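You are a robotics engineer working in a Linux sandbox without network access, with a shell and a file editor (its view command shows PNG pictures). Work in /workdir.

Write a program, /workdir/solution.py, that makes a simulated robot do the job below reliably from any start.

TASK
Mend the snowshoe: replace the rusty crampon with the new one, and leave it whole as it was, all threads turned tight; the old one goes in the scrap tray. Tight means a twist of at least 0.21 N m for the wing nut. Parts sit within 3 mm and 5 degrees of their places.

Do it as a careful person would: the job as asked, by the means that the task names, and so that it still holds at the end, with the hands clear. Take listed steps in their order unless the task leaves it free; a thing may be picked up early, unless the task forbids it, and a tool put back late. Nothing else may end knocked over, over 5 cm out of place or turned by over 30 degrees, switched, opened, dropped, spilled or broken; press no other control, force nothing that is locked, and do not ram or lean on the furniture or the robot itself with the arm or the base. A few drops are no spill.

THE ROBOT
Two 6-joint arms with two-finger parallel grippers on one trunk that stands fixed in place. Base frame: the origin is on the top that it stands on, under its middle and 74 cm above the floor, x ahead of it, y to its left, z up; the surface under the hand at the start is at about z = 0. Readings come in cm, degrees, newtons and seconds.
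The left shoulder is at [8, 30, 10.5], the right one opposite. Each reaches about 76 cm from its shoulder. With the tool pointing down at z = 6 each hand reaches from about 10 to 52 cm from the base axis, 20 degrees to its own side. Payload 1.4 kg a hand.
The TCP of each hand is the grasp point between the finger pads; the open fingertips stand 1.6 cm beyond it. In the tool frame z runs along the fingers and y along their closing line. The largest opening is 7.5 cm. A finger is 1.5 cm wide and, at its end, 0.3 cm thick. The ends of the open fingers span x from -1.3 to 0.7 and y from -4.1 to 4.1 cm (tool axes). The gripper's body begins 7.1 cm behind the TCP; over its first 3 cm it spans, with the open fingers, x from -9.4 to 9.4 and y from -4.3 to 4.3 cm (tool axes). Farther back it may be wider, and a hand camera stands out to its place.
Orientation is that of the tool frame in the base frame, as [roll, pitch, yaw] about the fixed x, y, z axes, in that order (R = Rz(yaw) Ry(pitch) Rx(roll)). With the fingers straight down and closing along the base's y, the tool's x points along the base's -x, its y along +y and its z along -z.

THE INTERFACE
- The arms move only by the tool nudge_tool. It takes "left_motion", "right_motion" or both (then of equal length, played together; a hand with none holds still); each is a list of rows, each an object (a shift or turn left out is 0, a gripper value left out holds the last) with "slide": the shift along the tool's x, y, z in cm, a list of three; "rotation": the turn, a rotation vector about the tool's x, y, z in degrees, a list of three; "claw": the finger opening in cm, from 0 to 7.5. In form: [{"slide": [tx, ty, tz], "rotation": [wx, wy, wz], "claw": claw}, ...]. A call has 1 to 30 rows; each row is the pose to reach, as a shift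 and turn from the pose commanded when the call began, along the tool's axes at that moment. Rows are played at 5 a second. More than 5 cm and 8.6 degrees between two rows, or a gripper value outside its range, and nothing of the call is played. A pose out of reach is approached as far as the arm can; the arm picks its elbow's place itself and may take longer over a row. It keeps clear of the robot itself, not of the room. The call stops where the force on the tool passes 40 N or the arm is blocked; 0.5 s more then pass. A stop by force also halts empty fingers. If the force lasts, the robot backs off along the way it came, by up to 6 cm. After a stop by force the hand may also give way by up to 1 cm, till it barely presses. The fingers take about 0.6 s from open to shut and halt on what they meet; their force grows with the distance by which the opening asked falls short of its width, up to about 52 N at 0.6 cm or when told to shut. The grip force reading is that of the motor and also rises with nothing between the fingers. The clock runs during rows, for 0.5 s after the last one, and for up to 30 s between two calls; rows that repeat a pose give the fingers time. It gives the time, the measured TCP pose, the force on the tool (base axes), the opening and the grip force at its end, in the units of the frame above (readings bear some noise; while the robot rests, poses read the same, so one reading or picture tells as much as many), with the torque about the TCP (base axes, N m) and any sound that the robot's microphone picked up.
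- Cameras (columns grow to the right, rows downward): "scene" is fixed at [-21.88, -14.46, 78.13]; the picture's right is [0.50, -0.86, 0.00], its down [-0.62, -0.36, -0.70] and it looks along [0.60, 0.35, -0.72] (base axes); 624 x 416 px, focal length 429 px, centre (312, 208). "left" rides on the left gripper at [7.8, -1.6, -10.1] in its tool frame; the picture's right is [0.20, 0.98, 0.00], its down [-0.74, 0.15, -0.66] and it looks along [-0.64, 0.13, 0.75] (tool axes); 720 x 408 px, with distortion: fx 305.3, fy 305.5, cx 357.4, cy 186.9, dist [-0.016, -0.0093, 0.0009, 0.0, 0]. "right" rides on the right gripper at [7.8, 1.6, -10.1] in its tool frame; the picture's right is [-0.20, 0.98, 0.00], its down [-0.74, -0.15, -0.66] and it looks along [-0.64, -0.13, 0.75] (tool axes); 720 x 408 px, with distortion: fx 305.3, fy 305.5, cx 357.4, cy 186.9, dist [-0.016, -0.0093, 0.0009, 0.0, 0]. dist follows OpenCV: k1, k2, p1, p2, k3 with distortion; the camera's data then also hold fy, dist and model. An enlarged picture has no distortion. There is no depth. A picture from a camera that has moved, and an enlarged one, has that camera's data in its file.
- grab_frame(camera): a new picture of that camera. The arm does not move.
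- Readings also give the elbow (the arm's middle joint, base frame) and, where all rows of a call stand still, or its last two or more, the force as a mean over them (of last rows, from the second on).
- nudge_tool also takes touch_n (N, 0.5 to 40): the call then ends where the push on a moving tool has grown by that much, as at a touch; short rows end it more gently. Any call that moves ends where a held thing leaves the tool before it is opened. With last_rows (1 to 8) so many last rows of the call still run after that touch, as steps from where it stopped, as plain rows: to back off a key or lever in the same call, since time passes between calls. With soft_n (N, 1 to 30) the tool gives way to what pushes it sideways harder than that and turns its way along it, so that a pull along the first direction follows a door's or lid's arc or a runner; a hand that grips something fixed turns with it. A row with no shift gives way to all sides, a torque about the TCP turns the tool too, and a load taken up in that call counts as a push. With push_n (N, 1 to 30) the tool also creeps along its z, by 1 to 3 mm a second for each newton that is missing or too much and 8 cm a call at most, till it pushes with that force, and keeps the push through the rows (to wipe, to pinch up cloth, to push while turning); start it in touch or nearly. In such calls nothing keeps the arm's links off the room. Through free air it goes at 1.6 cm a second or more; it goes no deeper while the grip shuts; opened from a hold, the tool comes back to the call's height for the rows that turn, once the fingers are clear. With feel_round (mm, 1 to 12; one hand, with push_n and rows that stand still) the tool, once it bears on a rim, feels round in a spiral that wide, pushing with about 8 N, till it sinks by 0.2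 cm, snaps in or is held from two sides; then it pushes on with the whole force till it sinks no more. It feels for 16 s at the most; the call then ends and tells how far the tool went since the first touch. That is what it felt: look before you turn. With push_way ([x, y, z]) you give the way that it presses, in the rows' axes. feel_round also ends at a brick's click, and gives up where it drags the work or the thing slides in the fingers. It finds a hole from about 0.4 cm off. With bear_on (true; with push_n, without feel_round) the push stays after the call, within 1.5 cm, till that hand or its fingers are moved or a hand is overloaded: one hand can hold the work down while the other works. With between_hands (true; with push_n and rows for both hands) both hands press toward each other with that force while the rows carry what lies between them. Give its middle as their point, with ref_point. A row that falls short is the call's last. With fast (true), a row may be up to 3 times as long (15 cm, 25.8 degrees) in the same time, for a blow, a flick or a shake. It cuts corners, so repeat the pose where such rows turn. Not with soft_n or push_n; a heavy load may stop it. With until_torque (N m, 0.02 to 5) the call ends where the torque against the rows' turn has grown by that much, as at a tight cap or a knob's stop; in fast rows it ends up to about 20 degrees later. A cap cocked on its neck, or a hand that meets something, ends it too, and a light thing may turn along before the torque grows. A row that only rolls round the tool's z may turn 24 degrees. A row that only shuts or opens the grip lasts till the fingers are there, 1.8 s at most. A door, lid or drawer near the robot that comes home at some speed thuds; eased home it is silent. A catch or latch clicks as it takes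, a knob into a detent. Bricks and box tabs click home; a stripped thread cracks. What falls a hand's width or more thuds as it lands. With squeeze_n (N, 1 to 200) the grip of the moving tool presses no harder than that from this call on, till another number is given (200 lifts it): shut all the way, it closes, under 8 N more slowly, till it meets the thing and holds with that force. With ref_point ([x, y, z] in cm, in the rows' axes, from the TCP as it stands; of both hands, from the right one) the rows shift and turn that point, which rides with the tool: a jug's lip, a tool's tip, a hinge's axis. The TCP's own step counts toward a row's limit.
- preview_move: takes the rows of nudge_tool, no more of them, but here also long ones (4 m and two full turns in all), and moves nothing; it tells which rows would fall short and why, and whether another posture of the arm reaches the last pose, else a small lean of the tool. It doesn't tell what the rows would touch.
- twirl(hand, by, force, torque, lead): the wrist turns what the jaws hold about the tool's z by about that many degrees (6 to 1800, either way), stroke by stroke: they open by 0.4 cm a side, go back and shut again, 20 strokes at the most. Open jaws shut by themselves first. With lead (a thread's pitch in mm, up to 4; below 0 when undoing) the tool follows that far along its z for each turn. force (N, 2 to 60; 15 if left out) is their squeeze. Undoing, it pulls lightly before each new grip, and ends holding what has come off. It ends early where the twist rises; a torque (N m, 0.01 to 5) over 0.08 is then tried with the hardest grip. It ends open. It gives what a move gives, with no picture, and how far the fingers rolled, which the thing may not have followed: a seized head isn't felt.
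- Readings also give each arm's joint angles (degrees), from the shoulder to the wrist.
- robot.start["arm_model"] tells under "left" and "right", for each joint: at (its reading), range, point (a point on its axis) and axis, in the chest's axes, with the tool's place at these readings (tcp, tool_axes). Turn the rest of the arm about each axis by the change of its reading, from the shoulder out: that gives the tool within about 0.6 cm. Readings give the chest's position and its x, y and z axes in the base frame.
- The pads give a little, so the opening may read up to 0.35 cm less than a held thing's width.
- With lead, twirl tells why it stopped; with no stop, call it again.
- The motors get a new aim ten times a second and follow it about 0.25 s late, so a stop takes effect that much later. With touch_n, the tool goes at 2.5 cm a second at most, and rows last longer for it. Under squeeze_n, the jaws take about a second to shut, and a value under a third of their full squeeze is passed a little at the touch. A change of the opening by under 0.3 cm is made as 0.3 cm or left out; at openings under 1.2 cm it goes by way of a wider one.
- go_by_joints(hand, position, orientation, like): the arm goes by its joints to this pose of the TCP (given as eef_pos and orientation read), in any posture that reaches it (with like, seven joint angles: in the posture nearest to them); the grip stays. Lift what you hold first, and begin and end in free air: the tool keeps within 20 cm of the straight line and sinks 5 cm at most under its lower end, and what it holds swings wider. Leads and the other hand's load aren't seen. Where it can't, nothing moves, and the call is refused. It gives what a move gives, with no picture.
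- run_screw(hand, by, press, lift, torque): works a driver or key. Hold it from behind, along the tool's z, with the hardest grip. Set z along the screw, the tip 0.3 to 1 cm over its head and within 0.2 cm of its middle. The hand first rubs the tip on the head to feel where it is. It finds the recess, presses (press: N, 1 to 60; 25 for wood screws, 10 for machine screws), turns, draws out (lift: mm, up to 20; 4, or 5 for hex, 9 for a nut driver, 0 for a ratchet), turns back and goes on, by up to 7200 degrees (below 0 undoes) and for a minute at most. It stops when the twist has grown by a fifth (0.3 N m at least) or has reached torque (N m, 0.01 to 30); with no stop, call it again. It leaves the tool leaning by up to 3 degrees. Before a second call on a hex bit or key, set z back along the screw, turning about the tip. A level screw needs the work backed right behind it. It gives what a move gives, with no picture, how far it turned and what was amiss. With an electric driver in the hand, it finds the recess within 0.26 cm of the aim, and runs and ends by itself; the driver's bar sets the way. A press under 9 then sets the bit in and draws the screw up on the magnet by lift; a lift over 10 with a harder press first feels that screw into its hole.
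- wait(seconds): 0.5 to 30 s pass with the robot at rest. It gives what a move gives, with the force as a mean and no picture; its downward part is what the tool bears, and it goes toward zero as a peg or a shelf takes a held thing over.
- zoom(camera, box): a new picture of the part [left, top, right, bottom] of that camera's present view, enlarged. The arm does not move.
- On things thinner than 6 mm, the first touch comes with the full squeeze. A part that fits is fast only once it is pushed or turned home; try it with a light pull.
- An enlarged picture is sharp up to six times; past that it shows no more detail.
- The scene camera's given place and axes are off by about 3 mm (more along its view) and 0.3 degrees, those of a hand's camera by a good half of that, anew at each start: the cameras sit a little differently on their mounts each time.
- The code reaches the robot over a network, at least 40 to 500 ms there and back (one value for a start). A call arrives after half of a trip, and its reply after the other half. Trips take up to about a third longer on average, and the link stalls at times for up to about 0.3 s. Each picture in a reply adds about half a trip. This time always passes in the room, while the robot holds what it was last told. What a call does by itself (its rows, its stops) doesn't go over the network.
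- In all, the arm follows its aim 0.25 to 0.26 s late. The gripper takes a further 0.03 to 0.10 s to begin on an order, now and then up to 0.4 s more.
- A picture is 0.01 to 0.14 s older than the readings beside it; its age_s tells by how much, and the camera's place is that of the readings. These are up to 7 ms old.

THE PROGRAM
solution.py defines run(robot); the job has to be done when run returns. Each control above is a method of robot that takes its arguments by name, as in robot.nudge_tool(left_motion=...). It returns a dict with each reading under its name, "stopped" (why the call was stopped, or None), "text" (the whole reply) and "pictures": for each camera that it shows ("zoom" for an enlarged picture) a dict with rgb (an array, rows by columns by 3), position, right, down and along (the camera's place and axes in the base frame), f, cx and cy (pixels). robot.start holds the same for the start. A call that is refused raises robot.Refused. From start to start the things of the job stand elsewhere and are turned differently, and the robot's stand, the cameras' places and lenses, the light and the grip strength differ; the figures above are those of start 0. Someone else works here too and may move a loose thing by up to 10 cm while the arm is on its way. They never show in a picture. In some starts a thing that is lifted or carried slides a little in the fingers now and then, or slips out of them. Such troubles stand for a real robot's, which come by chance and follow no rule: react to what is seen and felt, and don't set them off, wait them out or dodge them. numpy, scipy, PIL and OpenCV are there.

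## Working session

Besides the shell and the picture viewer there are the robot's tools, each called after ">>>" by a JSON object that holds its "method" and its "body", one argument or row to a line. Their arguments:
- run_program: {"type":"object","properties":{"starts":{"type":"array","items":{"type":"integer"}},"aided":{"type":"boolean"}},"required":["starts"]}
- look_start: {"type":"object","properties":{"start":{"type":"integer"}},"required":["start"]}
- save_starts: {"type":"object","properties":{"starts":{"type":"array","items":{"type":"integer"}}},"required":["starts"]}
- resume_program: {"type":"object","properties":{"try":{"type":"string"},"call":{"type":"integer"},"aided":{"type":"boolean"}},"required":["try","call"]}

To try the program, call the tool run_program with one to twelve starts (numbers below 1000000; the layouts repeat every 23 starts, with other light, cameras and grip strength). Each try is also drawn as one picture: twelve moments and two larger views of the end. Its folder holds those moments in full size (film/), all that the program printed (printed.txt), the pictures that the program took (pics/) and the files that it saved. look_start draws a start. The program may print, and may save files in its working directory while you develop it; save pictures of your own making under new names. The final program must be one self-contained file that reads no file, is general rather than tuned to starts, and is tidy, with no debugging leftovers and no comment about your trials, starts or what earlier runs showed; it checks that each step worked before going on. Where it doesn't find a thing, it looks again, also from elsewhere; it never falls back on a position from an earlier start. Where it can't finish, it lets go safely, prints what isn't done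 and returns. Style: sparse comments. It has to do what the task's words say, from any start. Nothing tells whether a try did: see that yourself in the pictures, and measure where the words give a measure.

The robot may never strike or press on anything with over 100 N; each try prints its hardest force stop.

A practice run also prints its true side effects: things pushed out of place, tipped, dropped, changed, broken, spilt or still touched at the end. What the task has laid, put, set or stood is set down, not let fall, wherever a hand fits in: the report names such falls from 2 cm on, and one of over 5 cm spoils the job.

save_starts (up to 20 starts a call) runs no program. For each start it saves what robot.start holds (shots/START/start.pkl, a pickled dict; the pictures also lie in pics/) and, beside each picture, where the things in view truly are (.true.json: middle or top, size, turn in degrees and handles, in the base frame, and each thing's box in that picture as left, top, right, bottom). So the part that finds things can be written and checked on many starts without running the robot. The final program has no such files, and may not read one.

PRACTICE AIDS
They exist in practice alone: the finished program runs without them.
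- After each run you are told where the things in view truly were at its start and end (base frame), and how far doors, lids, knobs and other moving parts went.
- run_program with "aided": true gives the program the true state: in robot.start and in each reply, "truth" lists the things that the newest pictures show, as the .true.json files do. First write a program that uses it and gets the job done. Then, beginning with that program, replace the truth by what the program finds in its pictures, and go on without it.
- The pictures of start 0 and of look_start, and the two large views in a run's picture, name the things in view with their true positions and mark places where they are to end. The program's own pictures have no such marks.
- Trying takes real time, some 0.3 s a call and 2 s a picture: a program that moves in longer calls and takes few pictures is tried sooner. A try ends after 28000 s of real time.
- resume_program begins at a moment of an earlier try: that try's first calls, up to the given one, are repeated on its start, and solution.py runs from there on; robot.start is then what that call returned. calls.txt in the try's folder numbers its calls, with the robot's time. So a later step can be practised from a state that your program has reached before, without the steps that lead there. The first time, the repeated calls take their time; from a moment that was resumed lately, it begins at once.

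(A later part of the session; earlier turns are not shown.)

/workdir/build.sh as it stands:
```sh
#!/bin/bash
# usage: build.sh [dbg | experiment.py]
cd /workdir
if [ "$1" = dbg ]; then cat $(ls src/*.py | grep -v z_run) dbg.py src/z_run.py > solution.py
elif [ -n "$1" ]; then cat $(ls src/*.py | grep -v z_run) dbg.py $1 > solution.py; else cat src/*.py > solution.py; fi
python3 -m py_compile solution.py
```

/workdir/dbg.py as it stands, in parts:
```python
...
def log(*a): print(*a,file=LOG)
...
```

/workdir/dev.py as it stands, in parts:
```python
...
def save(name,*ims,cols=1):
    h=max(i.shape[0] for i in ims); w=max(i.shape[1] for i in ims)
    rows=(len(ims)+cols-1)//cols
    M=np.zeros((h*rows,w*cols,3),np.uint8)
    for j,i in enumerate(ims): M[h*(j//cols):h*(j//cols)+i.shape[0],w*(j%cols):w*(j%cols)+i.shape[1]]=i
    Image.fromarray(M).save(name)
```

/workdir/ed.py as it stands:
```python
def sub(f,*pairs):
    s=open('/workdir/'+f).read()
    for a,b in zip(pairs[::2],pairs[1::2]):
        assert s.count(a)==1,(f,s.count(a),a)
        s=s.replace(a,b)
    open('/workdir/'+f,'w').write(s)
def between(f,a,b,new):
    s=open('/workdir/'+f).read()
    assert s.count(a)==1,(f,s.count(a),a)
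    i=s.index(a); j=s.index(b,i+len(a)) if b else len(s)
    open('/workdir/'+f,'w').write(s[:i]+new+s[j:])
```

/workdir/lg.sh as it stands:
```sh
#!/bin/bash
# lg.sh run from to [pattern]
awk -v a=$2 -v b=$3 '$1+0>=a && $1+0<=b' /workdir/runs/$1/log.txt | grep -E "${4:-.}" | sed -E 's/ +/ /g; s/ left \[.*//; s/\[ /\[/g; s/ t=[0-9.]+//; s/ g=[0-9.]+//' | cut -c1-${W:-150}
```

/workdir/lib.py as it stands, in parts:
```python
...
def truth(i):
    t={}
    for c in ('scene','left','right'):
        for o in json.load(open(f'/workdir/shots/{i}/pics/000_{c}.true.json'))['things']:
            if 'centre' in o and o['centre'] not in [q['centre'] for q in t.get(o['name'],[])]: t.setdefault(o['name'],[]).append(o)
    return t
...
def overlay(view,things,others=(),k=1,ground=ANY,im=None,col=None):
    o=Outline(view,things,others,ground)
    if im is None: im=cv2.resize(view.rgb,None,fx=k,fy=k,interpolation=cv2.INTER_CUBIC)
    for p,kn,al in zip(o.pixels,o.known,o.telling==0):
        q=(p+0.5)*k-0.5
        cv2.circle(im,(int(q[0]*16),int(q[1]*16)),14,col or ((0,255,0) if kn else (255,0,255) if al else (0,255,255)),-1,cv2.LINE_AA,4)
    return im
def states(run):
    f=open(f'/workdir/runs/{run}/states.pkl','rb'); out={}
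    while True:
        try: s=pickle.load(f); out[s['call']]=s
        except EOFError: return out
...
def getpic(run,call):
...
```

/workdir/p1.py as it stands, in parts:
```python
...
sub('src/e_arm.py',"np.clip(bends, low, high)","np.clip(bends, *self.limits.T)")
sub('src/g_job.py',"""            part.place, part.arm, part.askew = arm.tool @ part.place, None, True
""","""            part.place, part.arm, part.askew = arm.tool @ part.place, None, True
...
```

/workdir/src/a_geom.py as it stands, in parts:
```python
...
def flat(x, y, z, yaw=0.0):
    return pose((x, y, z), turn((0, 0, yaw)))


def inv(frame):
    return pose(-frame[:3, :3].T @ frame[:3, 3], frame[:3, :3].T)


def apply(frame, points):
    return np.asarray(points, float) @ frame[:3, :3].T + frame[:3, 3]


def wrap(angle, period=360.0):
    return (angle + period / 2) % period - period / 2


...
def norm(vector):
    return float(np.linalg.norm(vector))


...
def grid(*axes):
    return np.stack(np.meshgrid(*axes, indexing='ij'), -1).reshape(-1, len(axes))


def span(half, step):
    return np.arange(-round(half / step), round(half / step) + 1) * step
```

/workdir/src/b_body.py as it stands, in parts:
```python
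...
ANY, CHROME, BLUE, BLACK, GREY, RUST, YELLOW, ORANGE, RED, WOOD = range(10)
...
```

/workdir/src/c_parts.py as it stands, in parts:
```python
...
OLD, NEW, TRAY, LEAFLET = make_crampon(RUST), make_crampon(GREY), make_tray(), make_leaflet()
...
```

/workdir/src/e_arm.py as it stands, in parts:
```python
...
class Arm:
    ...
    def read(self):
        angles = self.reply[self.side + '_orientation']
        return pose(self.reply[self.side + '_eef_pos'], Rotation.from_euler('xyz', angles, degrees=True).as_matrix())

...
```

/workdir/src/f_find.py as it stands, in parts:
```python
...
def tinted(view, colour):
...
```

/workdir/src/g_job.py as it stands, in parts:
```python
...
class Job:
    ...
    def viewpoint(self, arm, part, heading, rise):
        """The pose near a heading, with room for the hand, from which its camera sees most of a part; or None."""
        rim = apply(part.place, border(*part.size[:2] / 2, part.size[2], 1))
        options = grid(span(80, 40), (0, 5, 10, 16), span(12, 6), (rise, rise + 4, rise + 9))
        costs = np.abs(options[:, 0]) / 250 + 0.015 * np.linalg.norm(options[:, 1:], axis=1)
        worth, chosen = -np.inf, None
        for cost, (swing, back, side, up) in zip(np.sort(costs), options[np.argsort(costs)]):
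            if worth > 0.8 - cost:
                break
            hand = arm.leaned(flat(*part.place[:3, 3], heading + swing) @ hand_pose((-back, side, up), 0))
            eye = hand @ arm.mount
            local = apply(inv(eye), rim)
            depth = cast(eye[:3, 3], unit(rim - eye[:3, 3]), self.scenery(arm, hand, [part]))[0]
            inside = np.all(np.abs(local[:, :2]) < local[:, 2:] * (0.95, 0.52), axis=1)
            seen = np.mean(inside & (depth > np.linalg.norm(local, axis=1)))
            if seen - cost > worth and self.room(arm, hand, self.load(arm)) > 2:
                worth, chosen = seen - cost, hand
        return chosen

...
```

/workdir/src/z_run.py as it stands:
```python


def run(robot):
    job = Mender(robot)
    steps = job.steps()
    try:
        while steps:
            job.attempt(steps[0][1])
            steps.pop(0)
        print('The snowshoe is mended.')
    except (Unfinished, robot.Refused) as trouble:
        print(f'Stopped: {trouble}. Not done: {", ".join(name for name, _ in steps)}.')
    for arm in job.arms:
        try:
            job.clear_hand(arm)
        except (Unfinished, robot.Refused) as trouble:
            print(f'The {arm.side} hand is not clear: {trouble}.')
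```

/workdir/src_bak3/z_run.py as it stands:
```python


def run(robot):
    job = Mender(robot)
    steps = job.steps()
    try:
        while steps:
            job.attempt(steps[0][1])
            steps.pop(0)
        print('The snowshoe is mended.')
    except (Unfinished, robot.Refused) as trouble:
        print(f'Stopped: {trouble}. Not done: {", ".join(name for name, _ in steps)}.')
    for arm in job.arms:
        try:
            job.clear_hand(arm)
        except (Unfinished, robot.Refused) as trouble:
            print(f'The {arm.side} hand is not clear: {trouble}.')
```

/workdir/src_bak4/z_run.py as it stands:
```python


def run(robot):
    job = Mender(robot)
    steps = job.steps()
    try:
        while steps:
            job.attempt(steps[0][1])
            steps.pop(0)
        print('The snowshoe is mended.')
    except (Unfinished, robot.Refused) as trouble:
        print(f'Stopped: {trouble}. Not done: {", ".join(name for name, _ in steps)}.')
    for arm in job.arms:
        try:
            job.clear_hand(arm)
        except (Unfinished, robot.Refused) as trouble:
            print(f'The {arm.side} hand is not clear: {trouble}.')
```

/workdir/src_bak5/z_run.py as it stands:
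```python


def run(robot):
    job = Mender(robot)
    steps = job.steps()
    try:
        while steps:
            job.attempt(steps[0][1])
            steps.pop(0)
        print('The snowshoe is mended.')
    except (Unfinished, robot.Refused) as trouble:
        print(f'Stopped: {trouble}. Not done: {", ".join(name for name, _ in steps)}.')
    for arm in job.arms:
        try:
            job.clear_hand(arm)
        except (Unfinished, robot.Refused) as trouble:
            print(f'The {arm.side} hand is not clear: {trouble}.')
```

View /workdir/v/a.png

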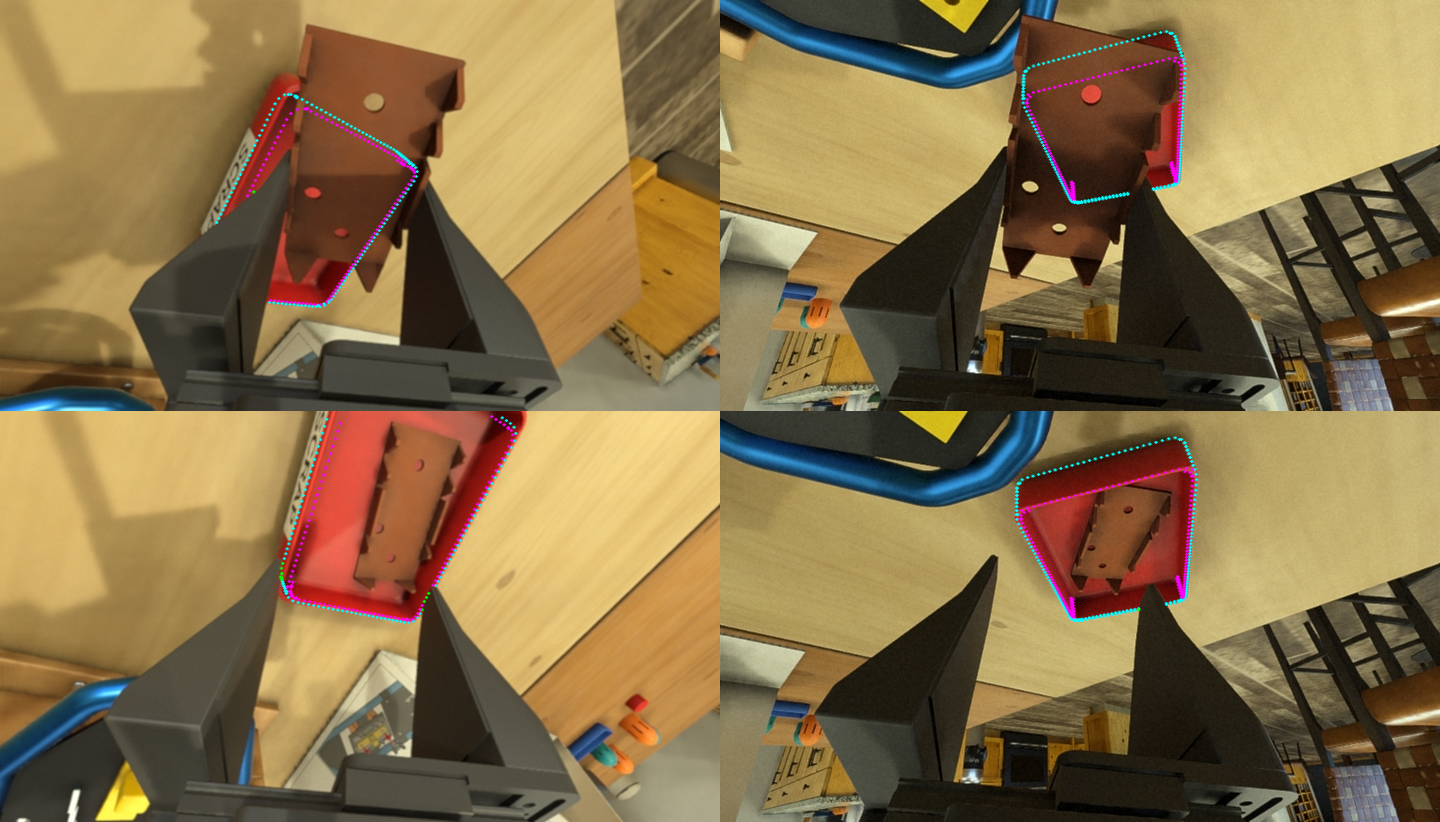

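```bash
cd /workdir && python3 - <<'EOF'
from ed import *
sub('src/g_job.py',"options = grid(span(80, 40), (0, 5, 10, 16), span(12, 6), (rise, rise + 4, rise + 9))","options = grid(span(80, 20), (0, 5, 10, 16), span(18, 6), (rise, rise + 4, rise + 9))")
sub('src/g_job.py',"costs = np.abs(options[:, 0]) / 250 + 0.015 * np.linalg.norm(options[:, 1:], axis=1)","costs = np.abs(options[:, 0]) / 350 + 0.012 * np.linalg.norm(options[:, 1:], axis=1)")
EOF
python3 t10.py 0 3 6 7 9 10 11 12 13 15 17 19 2>&1 | grep tray | cut -c1-130
```

```text
    tray [63.9 35.7] lean 14 floor 0.4 room 2.7 2.7 seen 0.84 t 2.2 dh 20 vp [  5.51 -17.85  15.  ] lean 5 [(16, np.float64(2.3), 
    tray [35.3 59.6] lean 0 floor 0.4 room 2.3 2.2 seen 0.79 t 2.4 dh 20 vp [  1.46 -18.62  15.  ] lean 0 [(21, np.float64(2.3), n
    tray [56.  32.3] lean 9 floor 0.4 room 3.4 3.2 seen 0.82 t 1.6 dh 5 vp [ 9.94 12.05 20.  ] lean 33 [(13, np.float64(2.3), np.f
    tray [60.7 43.4] lean 26 floor 0.4 room 2.7 3.4 seen 1.00 t 3.2 dh -1 vp [ 15.93 -12.09  20.  ] lean 20 [(20, np.float64(2.2),
    tray [50.6 47.7] lean 0 floor 0.4 room 3.0 3.0 seen 0.86 t 2.2 dh -0 vp [ 16.46 -12.38  20.  ] lean 9 [(17, np.float64(2.3), n
    tray [58.8 28.4] lean 2 floor 0.4 room 3.6 3.3 seen 0.91 t 2.5 dh 20 vp [  8.91 -16.42  15.  ] lean 0 [(23, np.float64(2.3), n
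    tray [28.6 50.9] lean 0 floor 0.4 room 4.0 3.4 seen 0.77 t 2.0 dh 20 vp [-13.5    7.86  15.  ] lean 9 [(25, np.float64(2.3), n
    tray [60.4 35. ] lean 14 floor 0.4 room 2.4 2.4 seen 0.75 t 2.9 dh 0 vp [ 13.76 -15.32  15.  ] lean 5 [(19, np.float64(2.3), n
    tray [59. 46.] lean 9 floor 0.4 room 1.9 0.8 seen 0.88 t 2.4 dh 20 vp [  8.99 -16.38  15.  ] lean 2 [(17, np.float64(2.3), np.
    tray [62.5 40.3] lean 14 floor 0.4 room 3.6 2.7 seen 0.75 t 3.2 dh 20 vp [  9.07 -16.33  15.  ] lean 5 [(16, np.float64(2.3), 
    tray [55.5 44.7] lean 2 floor 0.4 room 3.1 3.1 seen 0.84 t 2.6 dh 20 vp [  5.3  -17.91  15.  ] lean 0 [(17, np.float64(2.3), n
    tray [62.  44.3] lean 26 floor 0.4 room 1.7 1.7 seen 0.86 t 3.3 dh -1 vp [16.94 11.71 20.  ] lean 20 [(15, np.float64(2.2), np
```

```bash
cd /workdir && ./build.sh dbg
```

```text
(no output)
```

>>> {"method": "run_program", "body": {
  "starts": [299,300,301,302,303,304,305,306,307,308,309,310]
}}

```text
start 299: the program ran to its end; ended at 1195 s after 547 calls; force stops 0; side effects: none; picture: runs/029_start299/film.png
truly, at the start (base frame, cm): crampon middle [21.0, -9.7, 1.1], turned -108.0 degrees; clamp bar middle [30.7, 11.7, 9.3], turned -135.0 degrees; wing nut middle [33.2, 14.1, 9.9], turned -135.0 degrees; wing nut middle [28.3, 9.3, 9.9], turned -135.0 degrees; rusty crampon middle [30.8, 11.7, 8.9], turned -135.0 degrees; scrap top [63.9, 35.7, 0.4], turned -122.0 degrees; snowshoe middle [34.6, 15.4, 6.0], turned -135.0 degrees; scrap tray middle [63.9, 35.7, 1.6], turned -122.0 degrees; leaflet middle [56.2, -0.8, 13.3], turned -131.0 degrees; leaflet middle [73.3, -23.8, 13.3], turned 45.0 degrees
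truly, at the end (base frame, cm): crampon middle [30.2, 11.2, 8.9], turned -134.0 degrees; clamp bar middle [30.1, 11.2, 9.3], turned -134.0 degrees; wing nut middle [32.5, 13.5, 9.9], turned 150.0 degrees; wing nut middle [27.8, 8.7, 9.9], turned 140.0 degrees; rusty crampon middle [65.2, 36.3, 1.5], turned -98.0 degrees; scrap top [63.9, 35.7, 0.4], turned -122.0 degrees; snowshoe middle [34.0, 14.9, 6.0], turned -134.0 degrees
The snowshoe is mended.

start 300: the program ran to its end; ended at 1293 s after 551 calls; force stops 0; side effects: none; picture: runs/029_start300/film.png
truly, at the start (base frame, cm): crampon middle [29.9, -4.0, 1.1], turned -19.0 degrees; clamp bar middle [33.5, 20.0, 9.3], turned -90.0 degrees; wing nut middle [33.5, 23.4, 9.9], turned -90.0 degrees; wing nut middle [33.5, 16.6, 9.9], turned -90.0 degrees; rusty crampon middle [33.5, 20.0, 8.9], turned -90.0 degrees; snowshoe middle [33.5, 25.4, 6.0], turned -90.0 degrees; leaflet middle [56.8, 26.6, 13.3], turned -80.0 degrees; scrap tray middle [22.5, 60.8, 1.6], turned -112.0 degrees
truly, at the end (base frame, cm): crampon middle [33.5, 19.8, 8.9], turned -89.0 degrees; clamp bar middle [33.5, 19.9, 9.3], turned -89.0 degrees; wing nut middle [33.5, 23.2, 9.9], turned 168.0 degrees; wing nut middle [33.6, 16.4, 9.9], turned 153.0 degrees; rusty crampon middle [23.0, 60.9, 1.5], turned 68.0 degrees; scrap top [22.5, 60.8, 0.4], turned -112.0 degrees; scrap tray middle [22.5, 60.8, 1.6], turned -112.0 degrees; snowshoe middle [33.5, 25.2, 6.0], turned -89.0 degrees; leaflet middle [56.8, 26.6, 13.3], turned -80.0 degrees
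The snowshoe is mended.

start 301: the program ran to its end; ended at 1388 s after 655 calls; force stops 0; side effects: none; picture: runs/029_start301/film.png
truly, at the start (base frame, cm): crampon middle [42.1, -17.7, 1.1], turned 178.0 degrees; clamp bar middle [33.5, 10.0, 9.3], turned -90.0 degrees; wing nut middle [33.5, 13.4, 9.9], turned -90.0 degrees; wing nut middle [33.5, 6.6, 9.9], turned -90.0 degrees; rusty crampon middle [33.5, 10.0, 8.9], turned -90.0 degrees; scrap top [34.9, 53.4, 0.4], turned -109.0 degrees; snowshoe middle [33.5, 15.4, 6.0], turned -90.0 degrees; leaflet middle [61.6, 26.5, 13.3], turned -92.0 degrees; scrap tray middle [34.9, 53.4, 1.6], turned -109.0 degrees
truly, at the end (base frame, cm): crampon middle [33.6, 9.8, 8.9], turned -89.0 degrees; clamp bar middle [33.5, 9.9, 9.3], turned -89.0 degrees; wing nut middle [33.5, 13.3, 9.9], turned 146.0 degrees; wing nut middle [33.6, 6.5, 9.9], turned 140.0 degrees; rusty crampon middle [35.5, 53.0, 1.5], turned 71.0 degrees; scrap top [35.3, 53.2, 0.4], turned -109.0 degrees; scrap tray middle [35.3, 53.2, 1.6], turned -109.0 degrees; snowshoe middle [33.5, 15.3, 6.0], turned -89.0 degrees
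Trying again: the rusty crampon left the fingers.
Trying again: the rusty crampon had to be drawn into the open.
The snowshoe is mended.

start 302: the program ran to its end; ended at 1178 s after 581 calls; force stops 0; side effects: none; picture: runs/029_start302/film.png
truly, at the start (base frame, cm): crampon middle [39.3, -15.0, 1.1], turned 159.0 degrees; clamp bar middle [33.5, 20.0, 9.3], turned -90.0 degrees; wing nut middle [33.5, 23.4, 9.9], turned -90.0 degrees; wing nut middle [33.5, 16.6, 9.9], turned -90.0 degrees; rusty crampon middle [33.5, 20.0, 8.9], turned -90.0 degrees; scrap top [35.3, 59.6, 0.4], turned -69.0 degrees; snowshoe middle [33.5, 25.4, 6.0], turned -90.0 degrees; leaflet middle [60.3, 29.8, 13.3], turned -84.0 degrees; scrap tray middle [35.3, 59.6, 1.6], turned -69.0 degrees
truly, at the end (base frame, cm): crampon middle [33.6, 19.7, 8.9], turned -89.0 degrees; clamp bar middle [33.5, 19.8, 9.3], turned -89.0 degrees; wing nut middle [33.5, 23.2, 9.9], turned 167.0 degrees; wing nut middle [33.6, 16.4, 9.9], turned 156.0 degrees; rusty crampon middle [35.5, 59.7, 1.5], turned -69.0 degrees; scrap tray middle [35.3, 59.6, 1.6], turned -69.0 degrees; snowshoe middle [33.5, 25.2, 6.0], turned -89.0 degrees; leaflet middle [60.3, 29.8, 13.3], turned -84.0 degrees
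Trying again: the new crampon is not where it was.
The snowshoe is mended.

start 303: the program ran to its end; ended at 1048 s after 531 calls; force stops 0; side effects: none; picture: runs/029_start303/film.png
truly, at the start (base frame, cm): crampon middle [27.2, -26.8, 1.1], turned -63.0 degrees; clamp bar middle [33.5, 10.0, 9.3], turned -90.0 degrees; wing nut middle [33.5, 13.4, 9.9], turned -90.0 degrees; wing nut middle [33.5, 6.6, 9.9], turned -90.0 degrees; rusty crampon middle [33.5, 10.0, 8.9], turned -90.0 degrees; scrap top [35.1, 49.5, 0.4], turned -120.0 degrees; snowshoe middle [33.5, 15.4, 6.0], turned -90.0 degrees; leaflet middle [57.2, 25.6, 13.3], turned -94.0 degrees; scrap tray middle [35.1, 49.5, 1.6], turned -120.0 degrees
truly, at the end (base frame, cm): crampon middle [33.5, 9.6, 8.9], turned -89.0 degrees; clamp bar middle [33.5, 9.6, 9.3], turned -89.0 degrees; wing nut middle [33.5, 13.0, 9.9], turned 147.0 degrees; wing nut middle [33.6, 6.2, 9.9], turned 138.0 degrees; rusty crampon middle [35.4, 49.3, 1.5], turned 61.0 degrees; scrap top [35.1, 49.5, 0.4], turned -120.0 degrees; scrap tray middle [35.1, 49.5, 1.6], turned -120.0 degrees; snowshoe middle [33.5, 15.0, 6.0], turned -89.0 degrees; leaflet middle [57.2, 25.6, 13.3], turned -94.0 degrees
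The snowshoe is mended.

start 304: the program ran to its end; ended at 1064 s after 538 calls; force stops 0; side effects: none; picture: runs/029_start304/film.png
truly, at the start (base frame, cm): crampon middle [27.9, -9.1, 1.1], turned -45.0 degrees; clamp bar middle [33.5, 20.0, 9.3], turned -90.0 degrees; wing nut middle [33.5, 23.4, 9.9], turned -90.0 degrees; wing nut middle [33.5, 16.6, 9.9], turned -90.0 degrees; rusty crampon middle [33.5, 20.0, 8.9], turned -90.0 degrees; scrap top [30.1, 62.6, 0.4], turned -106.0 degrees; snowshoe middle [33.5, 25.4, 6.0], turned -90.0 degrees; leaflet middle [58.6, 30.8, 13.3], turned -80.0 degrees; scrap tray middle [30.1, 62.6, 1.6], turned -106.0 degrees
truly, at the end (base frame, cm): crampon middle [33.3, 19.8, 8.9], turned -90.0 degrees; clamp bar middle [33.3, 19.8, 9.3], turned -90.0 degrees; wing nut middle [33.3, 23.1, 9.9], turned 155.0 degrees; wing nut middle [33.4, 16.3, 9.9], turned 155.0 degrees; rusty crampon middle [30.7, 64.0, 1.5], turned 74.0 degrees; scrap top [30.1, 62.6, 0.4], turned -106.0 degrees; scrap tray middle [30.1, 62.6, 1.6], turned -106.0 degrees; snowshoe middle [33.4, 25.1, 6.0], turned -90.0 degrees; leaflet middle [58.6, 30.8, 13.3], turned -80.0 degrees
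The snowshoe is mended.

start 305: the program ran to its end; ended at 1285 s after 599 calls; force stops 0; side effects: none; picture: runs/029_start305/film.png
truly, at the start (base frame, cm): crampon middle [15.8, -16.1, 1.1], turned 55.0 degrees; clamp bar middle [23.7, 4.6, 9.3], turned -135.0 degrees; wing nut middle [26.1, 7.0, 9.9], turned -135.0 degrees; wing nut middle [21.3, 2.2, 9.9], turned -135.0 degrees; rusty crampon middle [23.7, 4.6, 8.9], turned -135.0 degrees; scrap top [56.0, 32.3, 0.4], turned -148.0 degrees; scrap tray middle [56.0, 32.3, 1.6], turned -148.0 degrees; snowshoe middle [27.5, 8.4, 6.0], turned -135.0 degrees; leaflet middle [44.6, -18.1, 13.3], turned -128.0 degrees
truly, at the end (base frame, cm): crampon middle [23.3, 4.2, 8.9], turned -134.0 degrees; clamp bar middle [23.3, 4.3, 9.3], turned -134.0 degrees; wing nut middle [25.7, 6.6, 9.9], turned 132.0 degrees; wing nut middle [20.9, 1.7, 9.9], turned 123.0 degrees; rusty crampon middle [55.4, 31.7, 1.5], turned 33.0 degrees; scrap top [56.0, 32.3, 0.4], turned -148.0 degrees; leaflet middle [44.6, -18.1, 13.3], turned -128.0 degrees; scrap tray middle [56.0, 32.3, 1.6], turned -148.0 degrees; snowshoe middle [27.1, 8.0, 6.0], turned -134.0 degrees
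The snowshoe is mended.

start 306: the program ran to its end; ended at 212 s after 124 calls; force stops 0; side effects: none; picture: runs/029_start306/film.png
truly, at the start (base frame, cm): crampon middle [21.0, -13.9, 1.1], turned 168.0 degrees; clamp bar middle [30.7, 11.7, 9.3], turned -135.0 degrees; wing nut middle [33.2, 14.1, 9.9], turned -135.0 degrees; wing nut middle [28.3, 9.3, 9.9], turned -135.0 degrees; rusty crampon middle [30.8, 11.7, 8.9], turned -135.0 degrees; snowshoe middle [34.6, 15.4, 6.0], turned -135.0 degrees; scrap tray middle [60.7, 43.4, 1.6], turned -169.0 degrees; leaflet middle [55.4, 0.9, 13.3], turned -147.0 degrees; leaflet middle [73.3, -23.8, 13.3], turned 45.0 degrees; long tube middle [71.1, -53.5, 8.3], turned 45.0 degrees
truly, at the end (base frame, cm): crampon middle [21.0, -13.9, 1.1], turned 168.0 degrees; clamp bar middle [30.5, 11.5, 9.3], turned -134.0 degrees; wing nut middle [35.0, 20.1, 8.5], turned 177.0 degrees; wing nut middle [28.1, 9.0, 9.9], turned -134.0 degrees; rusty crampon middle [30.5, 11.5, 8.9], turned -135.0 degrees; scrap top [60.7, 43.4, 0.4], turned -169.0 degrees; snowshoe middle [34.3, 15.3, 6.0], turned -135.0 degrees; scrap tray middle [60.7, 43.4, 1.6], turned -169.0 degrees
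Trying again: the left arm has no clear way.
Trying again: the left arm has no clear way.
Trying again: the left arm has no clear way.
Trying again: the left arm has no clear way.
Trying again: the left arm has no clear way.
Trying again: the left arm has no clear way.
Stopped: the left arm has no clear way. Not done: take off the front wing nut, take off the clamp bar, scrap the rusty crampon, fit the new crampon, fit the clamp bar, tighten the front wing nut, tighten the rear wing nut.

start 307: the program ran to its end; ended at 1093 s after 537 calls; force stops 0; side effects: none; picture: runs/029_start307/film.png
truly, at the start (base frame, cm): crampon middle [15.3, -4.2, 1.1], turned -157.0 degrees; clamp bar middle [27.2, 15.2, 9.3], turned -135.0 degrees; wing nut middle [29.6, 17.6, 9.9], turned -135.0 degrees; wing nut middle [24.8, 12.8, 9.9], turned -135.0 degrees; rusty crampon middle [27.2, 15.2, 8.9], turned -135.0 degrees; scrap top [48.1, 50.2, 0.4], turned -151.0 degrees; snowshoe middle [31.1, 19.0, 6.0], turned -135.0 degrees; scrap tray middle [48.1, 50.2, 1.6], turned -151.0 degrees; leaflet middle [59.2, 5.0, 13.3], turned -136.0 degrees; leaflet middle [69.7, -20.2, 13.3], turned 45.0 degrees; long tube middle [67.6, -49.9, 8.3], turned 45.0 degrees
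truly, at the end (base frame, cm): crampon middle [27.2, 15.2, 8.9], turned -135.0 degrees; clamp bar middle [27.1, 15.1, 9.3], turned -134.0 degrees; wing nut middle [29.6, 17.6, 9.9], turned 151.0 degrees; wing nut middle [24.8, 12.7, 9.9], turned 138.0 degrees; rusty crampon middle [48.8, 50.5, 1.5], turned 29.0 degrees; scrap top [48.1, 50.2, 0.4], turned -151.0 degrees; scrap tray middle [48.1, 50.2, 1.6], turned -151.0 degrees; snowshoe middle [31.0, 19.0, 6.0], turned -134.0 degrees
The snowshoe is mended.

start 308: the program ran to its end; ended at 1052 s after 537 calls; force stops 0; side effects: none; picture: runs/029_start308/film.png
truly, at the start (base frame, cm): crampon middle [11.5, -10.6, 1.1], turned 155.0 degrees; clamp bar middle [30.7, 11.7, 9.3], turned -135.0 degrees; wing nut middle [33.2, 14.1, 9.9], turned -135.0 degrees; wing nut middle [28.3, 9.3, 9.9], turned -135.0 degrees; rusty crampon middle [30.8, 11.7, 8.9], turned -135.0 degrees; scrap top [50.6, 47.7, 0.4], turned -103.0 degrees; snowshoe middle [34.6, 15.4, 6.0], turned -135.0 degrees; leaflet middle [47.4, -8.7, 13.3], turned -141.0 degrees; scrap tray middle [50.6, 47.7, 1.6], turned -103.0 degrees; leaflet middle [73.3, -23.8, 13.3], turned 45.0 degrees; long tube middle [71.1, -53.5, 8.3], turned 45.0 degrees
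truly, at the end (base frame, cm): crampon middle [30.7, 11.6, 8.9], turned -134.0 degrees; clamp bar middle [30.7, 11.7, 9.3], turned -134.0 degrees; wing nut middle [33.1, 14.1, 9.9], turned 151.0 degrees; wing nut middle [28.4, 9.2, 9.9], turned 140.0 degrees; rusty crampon middle [50.7, 48.2, 1.5], turned 77.0 degrees; scrap tray middle [50.6, 47.7, 1.6], turned -103.0 degrees; snowshoe middle [34.6, 15.5, 6.0], turned -134.0 degrees
The snowshoe is mended.

start 309: the program ran to its end; ended at 1250 s after 542 calls; force stops 0; side effects: none; picture: runs/029_start309/film.png
truly, at the start (base frame, cm): crampon middle [9.4, -13.3, 1.1], turned 131.0 degrees; clamp bar middle [23.7, 4.6, 9.3], turned -135.0 degrees; wing nut middle [26.1, 7.0, 9.9], turned -135.0 degrees; wing nut middle [21.3, 2.2, 9.9], turned -135.0 degrees; rusty crampon middle [23.7, 4.6, 8.9], turned -135.0 degrees; scrap top [58.8, 28.4, 0.4], turned -142.0 degrees; scrap tray middle [58.8, 28.4, 1.6], turned -142.0 degrees; snowshoe middle [27.5, 8.4, 6.0], turned -135.0 degrees; leaflet middle [50.5, -7.2, 13.3], turned -137.0 degrees; leaflet middle [66.2, -30.9, 13.3], turned 45.0 degrees; long tube middle [64.1, -60.5, 8.3], turned 45.0 degrees
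truly, at the end (base frame, cm): crampon middle [23.5, 4.4, 8.9], turned -134.0 degrees; clamp bar middle [23.5, 4.5, 9.3], turned -134.0 degrees; wing nut middle [25.9, 6.8, 9.9], turned 130.0 degrees; wing nut middle [21.2, 1.9, 9.9], turned 123.0 degrees; rusty crampon middle [58.8, 28.5, 1.5], turned -118.0 degrees; scrap top [58.8, 28.4, 0.4], turned -142.0 degrees; snowshoe middle [27.3, 8.2, 6.0], turned -134.0 degrees; scrap tray middle [58.8, 28.4, 1.6], turned -142.0 degrees
The snowshoe is mended.

start 310: the program ran to its end; ended at 1268 s after 601 calls; force stops 0; side effects: none; picture: runs/029_start310/film.png
truly, at the start (base frame, cm): crampon middle [33.0, -22.2, 1.1], turned -15.0 degrees; clamp bar middle [33.5, 10.0, 9.3], turned -90.0 degrees; wing nut middle [33.5, 13.4, 9.9], turned -90.0 degrees; wing nut middle [33.5, 6.6, 9.9], turned -90.0 degrees; rusty crampon middle [33.5, 10.0, 8.9], turned -90.0 degrees; leaflet middle [55.6, 27.6, 13.3], turned -85.0 degrees; snowshoe middle [33.5, 15.4, 6.0], turned -90.0 degrees; scrap tray middle [28.6, 50.9, 1.6], turned -71.0 degrees
truly, at the end (base frame, cm): crampon middle [33.3, 9.9, 8.9], turned -90.0 degrees; clamp bar middle [33.3, 9.9, 9.3], turned -90.0 degrees; wing nut middle [33.4, 13.2, 9.9], turned 148.0 degrees; wing nut middle [33.4, 6.4, 9.9], turned 139.0 degrees; rusty crampon middle [28.5, 51.0, 1.5], turned 110.0 degrees; scrap top [28.5, 50.8, 0.4], turned -71.0 degrees; scrap tray middle [28.5, 50.8, 1.6], turned -71.0 degrees; snowshoe middle [33.4, 15.2, 6.0], turned -90.0 degrees; leaflet middle [55.6, 27.6, 13.3], turned -85.0 degrees
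Trying again: the new crampon left the fingers.
The snowshoe is mended.
```

```bash
cd /workdir; W=200 ./lg.sh 029_start306 0 30 'spots|found|lying|route' | head -30; W=200 ./lg.sh 029_start306 104 124 | head -50
```

```text
 0 route 11 2.9 0.2
 1 route 11 3.0 0.2
 4 spots [([31.5, 11.5, -135.0], 0.48), ([34.5, 15.0, 45.0], 0.33)]
 5 lying 0.8 [30.96 11.53 7.74 0.19 -0.38 -135.35]
 5 found snowshoe [30.88 11.52 7.8 -0. -0. -135.35]
 5 route 20 2.7 0.6
 8 route 5 2.7 0.3
 11 route 10 2.4 0.2
 15 spots [([53.9, -3.5, -12.0], 0.41)]
 16 spots [([6.5, -30.0, 36.0], 0.38), ([0.0, 0.0, 90.0], 0.38)]
 17 spots [([21.5, -15.0, 9.0], 0.7), ([55.5, 8.0, 9.0], 0.55)]
 18 lying 0.98 [20.95 -14.13 -0.12 -0.24 -1.31 167.9 ]
 18 found new crampon [20.95 -14.13 0. 0. 0. 167.91]
 19 spots [([10.5, -32.5, 150.0], 0.37), ([11.5, 30.5, 12.0], 0.36)]
 20 spots [([11.5, -11.5, 42.0], 0.25), ([22.5, 4.5, 78.0], 0.25)]
 20 route 11 0.1 0.2
 22 spots [([12.0, 30.5, 30.0], 0.38), ([10.5, -32.5, 150.0], 0.37)]
 23 spots [([9.0, -34.5, 0.0], 0.32), ([45.5, -29.5, 126.0], 0.26)]
 23 route 13 2.8 0.5
 25 spots [([10.5, -32.5, 150.0], 0.37), ([4.0, 0.0, 6.0], 0.35)]
 26 spots [([58.5, 42.5, 12.0], 0.9), ([62.0, 43.5, 12.0], 0.66)]
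 27 lying 0.97 [61.23 43.66 -0.61 0.51 0.41 10.86]
 27 found scrap tray [61.23 43.66 0. 0. 0. 10.86]
 27 route 13 0.0 0.3
 104 . l 3 at [-3.44 0.07 4.26] -156 lag [0.12 -0.05 0.26 0.05 -0.39 0.07] F=[2.8, -1.8, 2.4] T=[0.01, -0.03, 0.03] gap=2.87 roll=91.6 
 104 release wing nut
 105 . l 1 at [-3.43 0.02 4.24] -156 lag [0.08 -0.02 0.24 0.12 -0.2 0.07] F=[-0.9, -1.2, 0.1] T=[0.02, -0.02, 0.03] gap=3.88 roll=91.6 
 106 . l 11 at [-3.4 0.14 4.58] 25 lag [0.09 -0.1 0. 0.15 0.3 0.25] F=[-0.3, -0.3, 0.1] T=[0.04, -0.03, 0.06] gap=4.97 roll=-72.1 
 107 learn 0.95 [-0.13 -0. -0.07 0.08 0.25 0.1 ]
 107 on stud 0.91 [-3.39 0.03 1.31 0.17 0.03 -66.09]
 108 . l 2 at [-3.35 0.03 4.27] 24 lag [-0.02 -0.06 0.11 0.08 0.21 0.07] F=[0.8, 0.0, 0.2] T=[0.03, -0.02, 0.03] gap=3.88 roll=-72.9 
 108 shut wing nut
 109 . l 1 at [-3.32 0.03 4.27] 24 lag [-0.04 -0.08 0.11 0.05 0.11 0.07] F=[0.9, -0.6, 0.8] T=[-0.01, 0.0, -0.03] gap=2.87 roll=-72.8 
 109 twist -3.4 180.91 15
 110 . l 13 at [-3.48 0. 4.29] -156 lag [0.03 -0.16 -0.04 0.11 0.55 -0.71] F=[2.7, -2.4, 1.0] T=[-0.01, 0.05, -0.06] gap=2.87 roll=91.2 
 111 . l 6 at [-3.36 -0.06 4.81] -156 lag [-0.12 -0.04 -0.38 0.11 0.28 -0.1 ] F=[-1.0, 1.0, -2.4] T=[0.03, 0.02, -0.01] gap=2.87 roll=91.2 
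 112 learn 0.9 [0.06 0.06 0.08 0.18 -0.2 -0.17]
 112 in hand 0.9 [0.1 0.01 0.23 -0.21 -0.76 -0.26] -> [-3.36 -0.08 1.9 -0.37 1.31 114.2 ]
 112 lift_clear wing nut
 112 lift 0.42
 113 . l 2 at [-3.47 0.01 5.51] -156 lag [-0.05 -0.08 -0.17 0.13 0.06 0.09] F=[0.0, 0.2, -0.9] T=[0.02, -0.01, 0.05] gap=2.87 roll=91.6 
 113 lift 2.0
 114 . l 2 at [-3.49 -0.11 7.33] -156 lag [-0.12 0.02 -0.35 0.12 0.06 0.19] F=[-2.2, 0.2, -2.8] T=[0.03, -0.05, 0.03] gap=2.87 roll=91.5 
 115 learn 0.88 [0. 0.01 0.03 -0.16 -0.17 0.04]
 115 in hand 0.93 [0.09 0.01 0.23 -0.27 -0.42 0.03] -> [-3.42 -0.11 4.37 -0.32 0.92 114.24]
 115 park wing nut
 115 travel
 115 route 12 0.8 4.5
 116 . l 11 at [-9.28 -3.04 7.48] 42 lag [-0.1 0.18 0.51 -0.51 -0.52 0.29] F=[1.4, -0.3, 1.4] T=[0.06, 0.06, 0.07] gap=2.87 roll=-67.0 
 116 line_up wing nut 0.3
 117 . l 21 at [-9.18 -2.87 3.85] 42 lag [-0.05 -0.01 -0.05 -0.08 0.05 -0.03] F=[-0.3, 0.9, -1.1] T=[0.0, -0.03, 0.02] gap=2.87 roll=-67.0 
 118 learn 0.93 [0.1 -0.12 -0.01 -0.14 0.3 0.06]
 118 in hand 0.94 [0.1 0.01 0.23 -0.2 -0.58 -0.1 ] -> [-9.21 -2.79 0.86 0.2 -0.33 -48.05]
 119 . l 11 at [-9.27 -2.69 2.43] 42 lag [0.13 -0.07 0.23 -0.13 -0.09 -0.12] F=[-0.8, 0.3, -0.7] T=[0.0, -0.01, 0.03] gap=2.87 roll=-67.2 
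 119 release wing nut
 120 . l 1 at [-9.28 -2.69 2.43] 42 lag [0.14 -0.07 0.23 -0.13 -0.09 -0.12] F=[0.8, -0.4, -0.2] T=[-0.01, 0.01, 0.01] gap=3.88 roll=-67.3 
 120 lift 2.35
 121 . l 3 at [-9.17 -2.92 4.31] 41 lag [-0.1 0.02 -0.24 0.22 0.59 -0.22] F=[-0.9, -0.5, -1.4] T=[-0.06, -0.1, 0.0] gap=3.88 roll=-67.3 
 122 learn 0.92 [0.03 -0.03 0. 0.04 0.19 0.02]
 122 standing [-9.31 -2.73 -0.68 0. 0. -49.13]
 122 remove_nut 1
 122 unscrew wing nut 3.4
 122 travel 5.0
 122 route 6 -0.5 0.4
 122 !! travel Unfinished('the left arm has no clear way')
 122 !! unscrew Unfinished('the left arm has no clear way')
 122 !! remove_nut Unfinished('the left arm has no clear way')
 122 lift 1.7
 123 . l 2 at [-9.17 -2.87 6.18] 41 lag [-0.09 0.01 -0.06 0.1 0.5 -0.23] F=[-1.8, 0.8, -1.3] T=[-0.03, -0.04, 0.01] gap=3.88 roll=-67.3 
 123 lift right -1.25
 123 remove_nut 1
 123 unscrew wing nut 3.4
 123 travel 5.0
 123 route 6 -0.5 0.4
```

```bash
cd /workdir && cat > t43.py <<'EOF'
from lib import *
import re,sys
for d in sorted(glob.glob('runs/02[1-9]_*')+glob.glob('runs/03*')):
    try: L=open(d+'/log.txt').read().split('\n')
    except: continue
    k=[i for i,l in enumerate(L) if 'spots' in l and l.count('([')==1]
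    if not k: continue
    m=re.findall(r'-?\d+\.\d+',L[k[0]]); x,y,a,s=map(float,m[:4])
    i=int(d.split('start')[1])%23; o=[o for o in truth(i)['leaflet'] if o['yaw']!=45][0]
    T=flat(*o['centre'][:2],0,o['yaw']); e=apply(inv(T),(x,y,0))
    print(d[5:],'L',i,L[k[0]].split()[0],'score',s,'err',e[:2].round(1),round(wrap(a-o['yaw'])), '<<<<' if abs(e[1])>2.5 or abs(wrap(a-o['yaw']))>8 or abs(e[0])>5 else '')
EOF
python3 t43.py; grep -n "def getpic" -A16 lib.py
```

```text
021_start230 L 0 15 score 0.77 err [0.5 1.1] -1 
021_start231 L 1 15 score 0.76 err [ 1.1 -0.2] -1 
021_start234 L 4 23 score 0.35 err [-10.9   4.1] -5 <<<<
021_start236 L 6 15 score 0.72 err [-0.8 -0.5] -4 
021_start239 L 9 15 score 0.63 err [0.  0.2] 0 
021_start240 L 10 15 score 0.83 err [0.4 1.5] 2 
021_start242 L 12 15 score 0.67 err [-0.1  1.7] 10 <<<<
021_start243 L 13 15 score 0.63 err [0.4 0.3] 1 
021_start245 L 15 15 score 0.75 err [-1.1  0.4] 2 
021_start249 L 19 15 score 0.55 err [-0.8  2.9] 2 <<<<
021_start250 L 20 15 score 0.77 err [ 0.6 -0. ] -1 
021_start252 L 22 15 score 0.78 err [-1.7  2.2] 1 
023_start253 L 0 15 score 0.84 err [0.8 0.6] -1 
023_start255 L 2 15 score 0.78 err [1.7 0.3] -1 
023_start256 L 3 15 score 0.82 err [-0.  -0.3] -3 
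023_start257 L 4 15 score 0.76 err [-0.9  1.6] 1 
023_start258 L 5 15 score 0.7 err [-0.5 -0. ] -1 
023_start259 L 6 15 score 0.76 err [0.9 0. ] -1 
023_start260 L 7 15 score 0.8 err [-0.4  1.4] 3 
023_start261 L 8 15 score 0.78 err [ 2.3 -0.8] 1 
023_start265 L 12 15 score 0.79 err [-1.6  0.6] -2 
023_start266 L 13 22 score 0.8 err [ 0.8 -0.6] -2 
023_start272 L 19 15 score 0.76 err [-0.9  1. ] 2 
023_start275 L 22 15 score 0.79 err [0.6 0.4] -2 
025_start276 L 0 15 score 0.66 err [-0.6  0.7] -4 
026_start276 L 0 15 score 0.65 err [-0.6  0.7] -4 
026_start278 L 2 15 score 0.69 err [-0.4  0.7] -4 
026_start279 L 3 15 score 0.75 err [-0.4  0.4] -3 
026_start295 L 19 15 score 0.72 err [0.2 2.2] 2 
027_start1 L 1 15 score 0.71 err [2.  1.2] 2 
027_start14 L 14 15 score 0.8 err [ 0.9 -0.8] 4 
027_start20 L 20 15 score 0.67 err [-0.8  0.8] -4 
027_start8 L 8 15 score 0.62 err [ 1.4 -0.5] 1 
028_start12 L 12 15 score 0.77 err [-0.9  0.6] -2 
028_start16 L 16 15 score 0.73 err [-1.6 -1.2] 4 
028_start2 L 2 15 score 0.8 err [0.3 0.6] -1 
028_start21 L 21 15 score 0.64 err [ 1.2 -0.8] -2 
028_start5 L 5 15 score 0.7 err [-0.7 -0.2] -1 
028_start9 L 9 15 score 0.71 err [0.5 1.1] 0 
029_start299 L 0 15 score 0.65 err [-0.   0.4] -1 
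029_start300 L 1 15 score 0.7 err [1.7 0.8] 5 
029_start301 L 2 18 score 0.58 err [-10.6  -2.3] -76 <<<<
029_start302 L 3 15 score 0.79 err [0.4 0.2] 0 
029_start303 L 4 15 score 0.73 err [-0.1 -0.6] -2 
029_start304 L 5 15 score 0.71 err [-1.1  0.6] -4 
029_start305 L 6 14 score 0.79 err [-0.6 -0.7] -1 
029_start306 L 7 15 score 0.41 err [3.7 2.9] 135 <<<<
029_start307 L 8 15 score 0.79 err [-0.1  1.3] -2 
029_start308 L 9 15 score 0.74 err [-1.   0.3] 0 
029_start309 L 10 15 score 0.74 err [-1.   1.1] 2 
029_start310 L 11 15 score 0.62 err [-0.3 -0.6] -2 
78:def getpic(run,call):
79-    kinds=[l.split()[-1] for l in open(f'/workdir/runs/{run}/calls.txt') if l.strip()]
80-    n=sum(k in('zoom','grab_frame') for k in kinds[:call])-1
81-    fs=sorted([f for f in glob.glob(f'/workdir/runs/{run}/pics/*.json') if not f.split('/')[-1].startswith('000_')],key=lambda f:int(f.split('/')[-1].split('_')[0]))
82-    f=fs[n]; j=json.load(open(f)); j['rgb']=np.array(Image.open(f[:-4]+'png').convert('RGB'))
83-    if 'f' not in j: j['f']=j['fx']
84-    v=View(j); st=states(run).get(call)
85-    if st is not None: v.frame,v.tool,v.st=st['frame'],st['tool'],st
86-    return v
```

```bash
cd /workdir && cat > t44.py <<'EOF'
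from lib import *
ims=[]
for run,i in (('029_start306',7),('029_start301',2)):
    ss=states(run); kinds=[l.split()[-1] for l in open(f'runs/{run}/calls.txt') if l.strip()]
    o=[o for o in truth(i)['leaflet'] if o['yaw']!=45][0]; T=flat(*o['centre'][:2],0,o['yaw'])
    cs=[c for c in ss if c<=(15 if i==7 else 18) and kinds[c-1]=='grab_frame']; print(cs)
    for c in cs[1:]:
        v=getpic(run,c); im=overlay(v,[(LEAFLET,T)]); ims.append(cv2.resize(im,(480,290)))
        m=(tinted(v,GREY)*255).astype(np.uint8); ims.append(cv2.resize(np.dstack([m]*3),(480,290)))
save('v/a.png',*ims,cols=4)
EOF
python3 t44.py
```

```text
[3, 4, 8, 11, 14, 15]
[3, 4, 5, 7, 11, 14, 17, 18]
```

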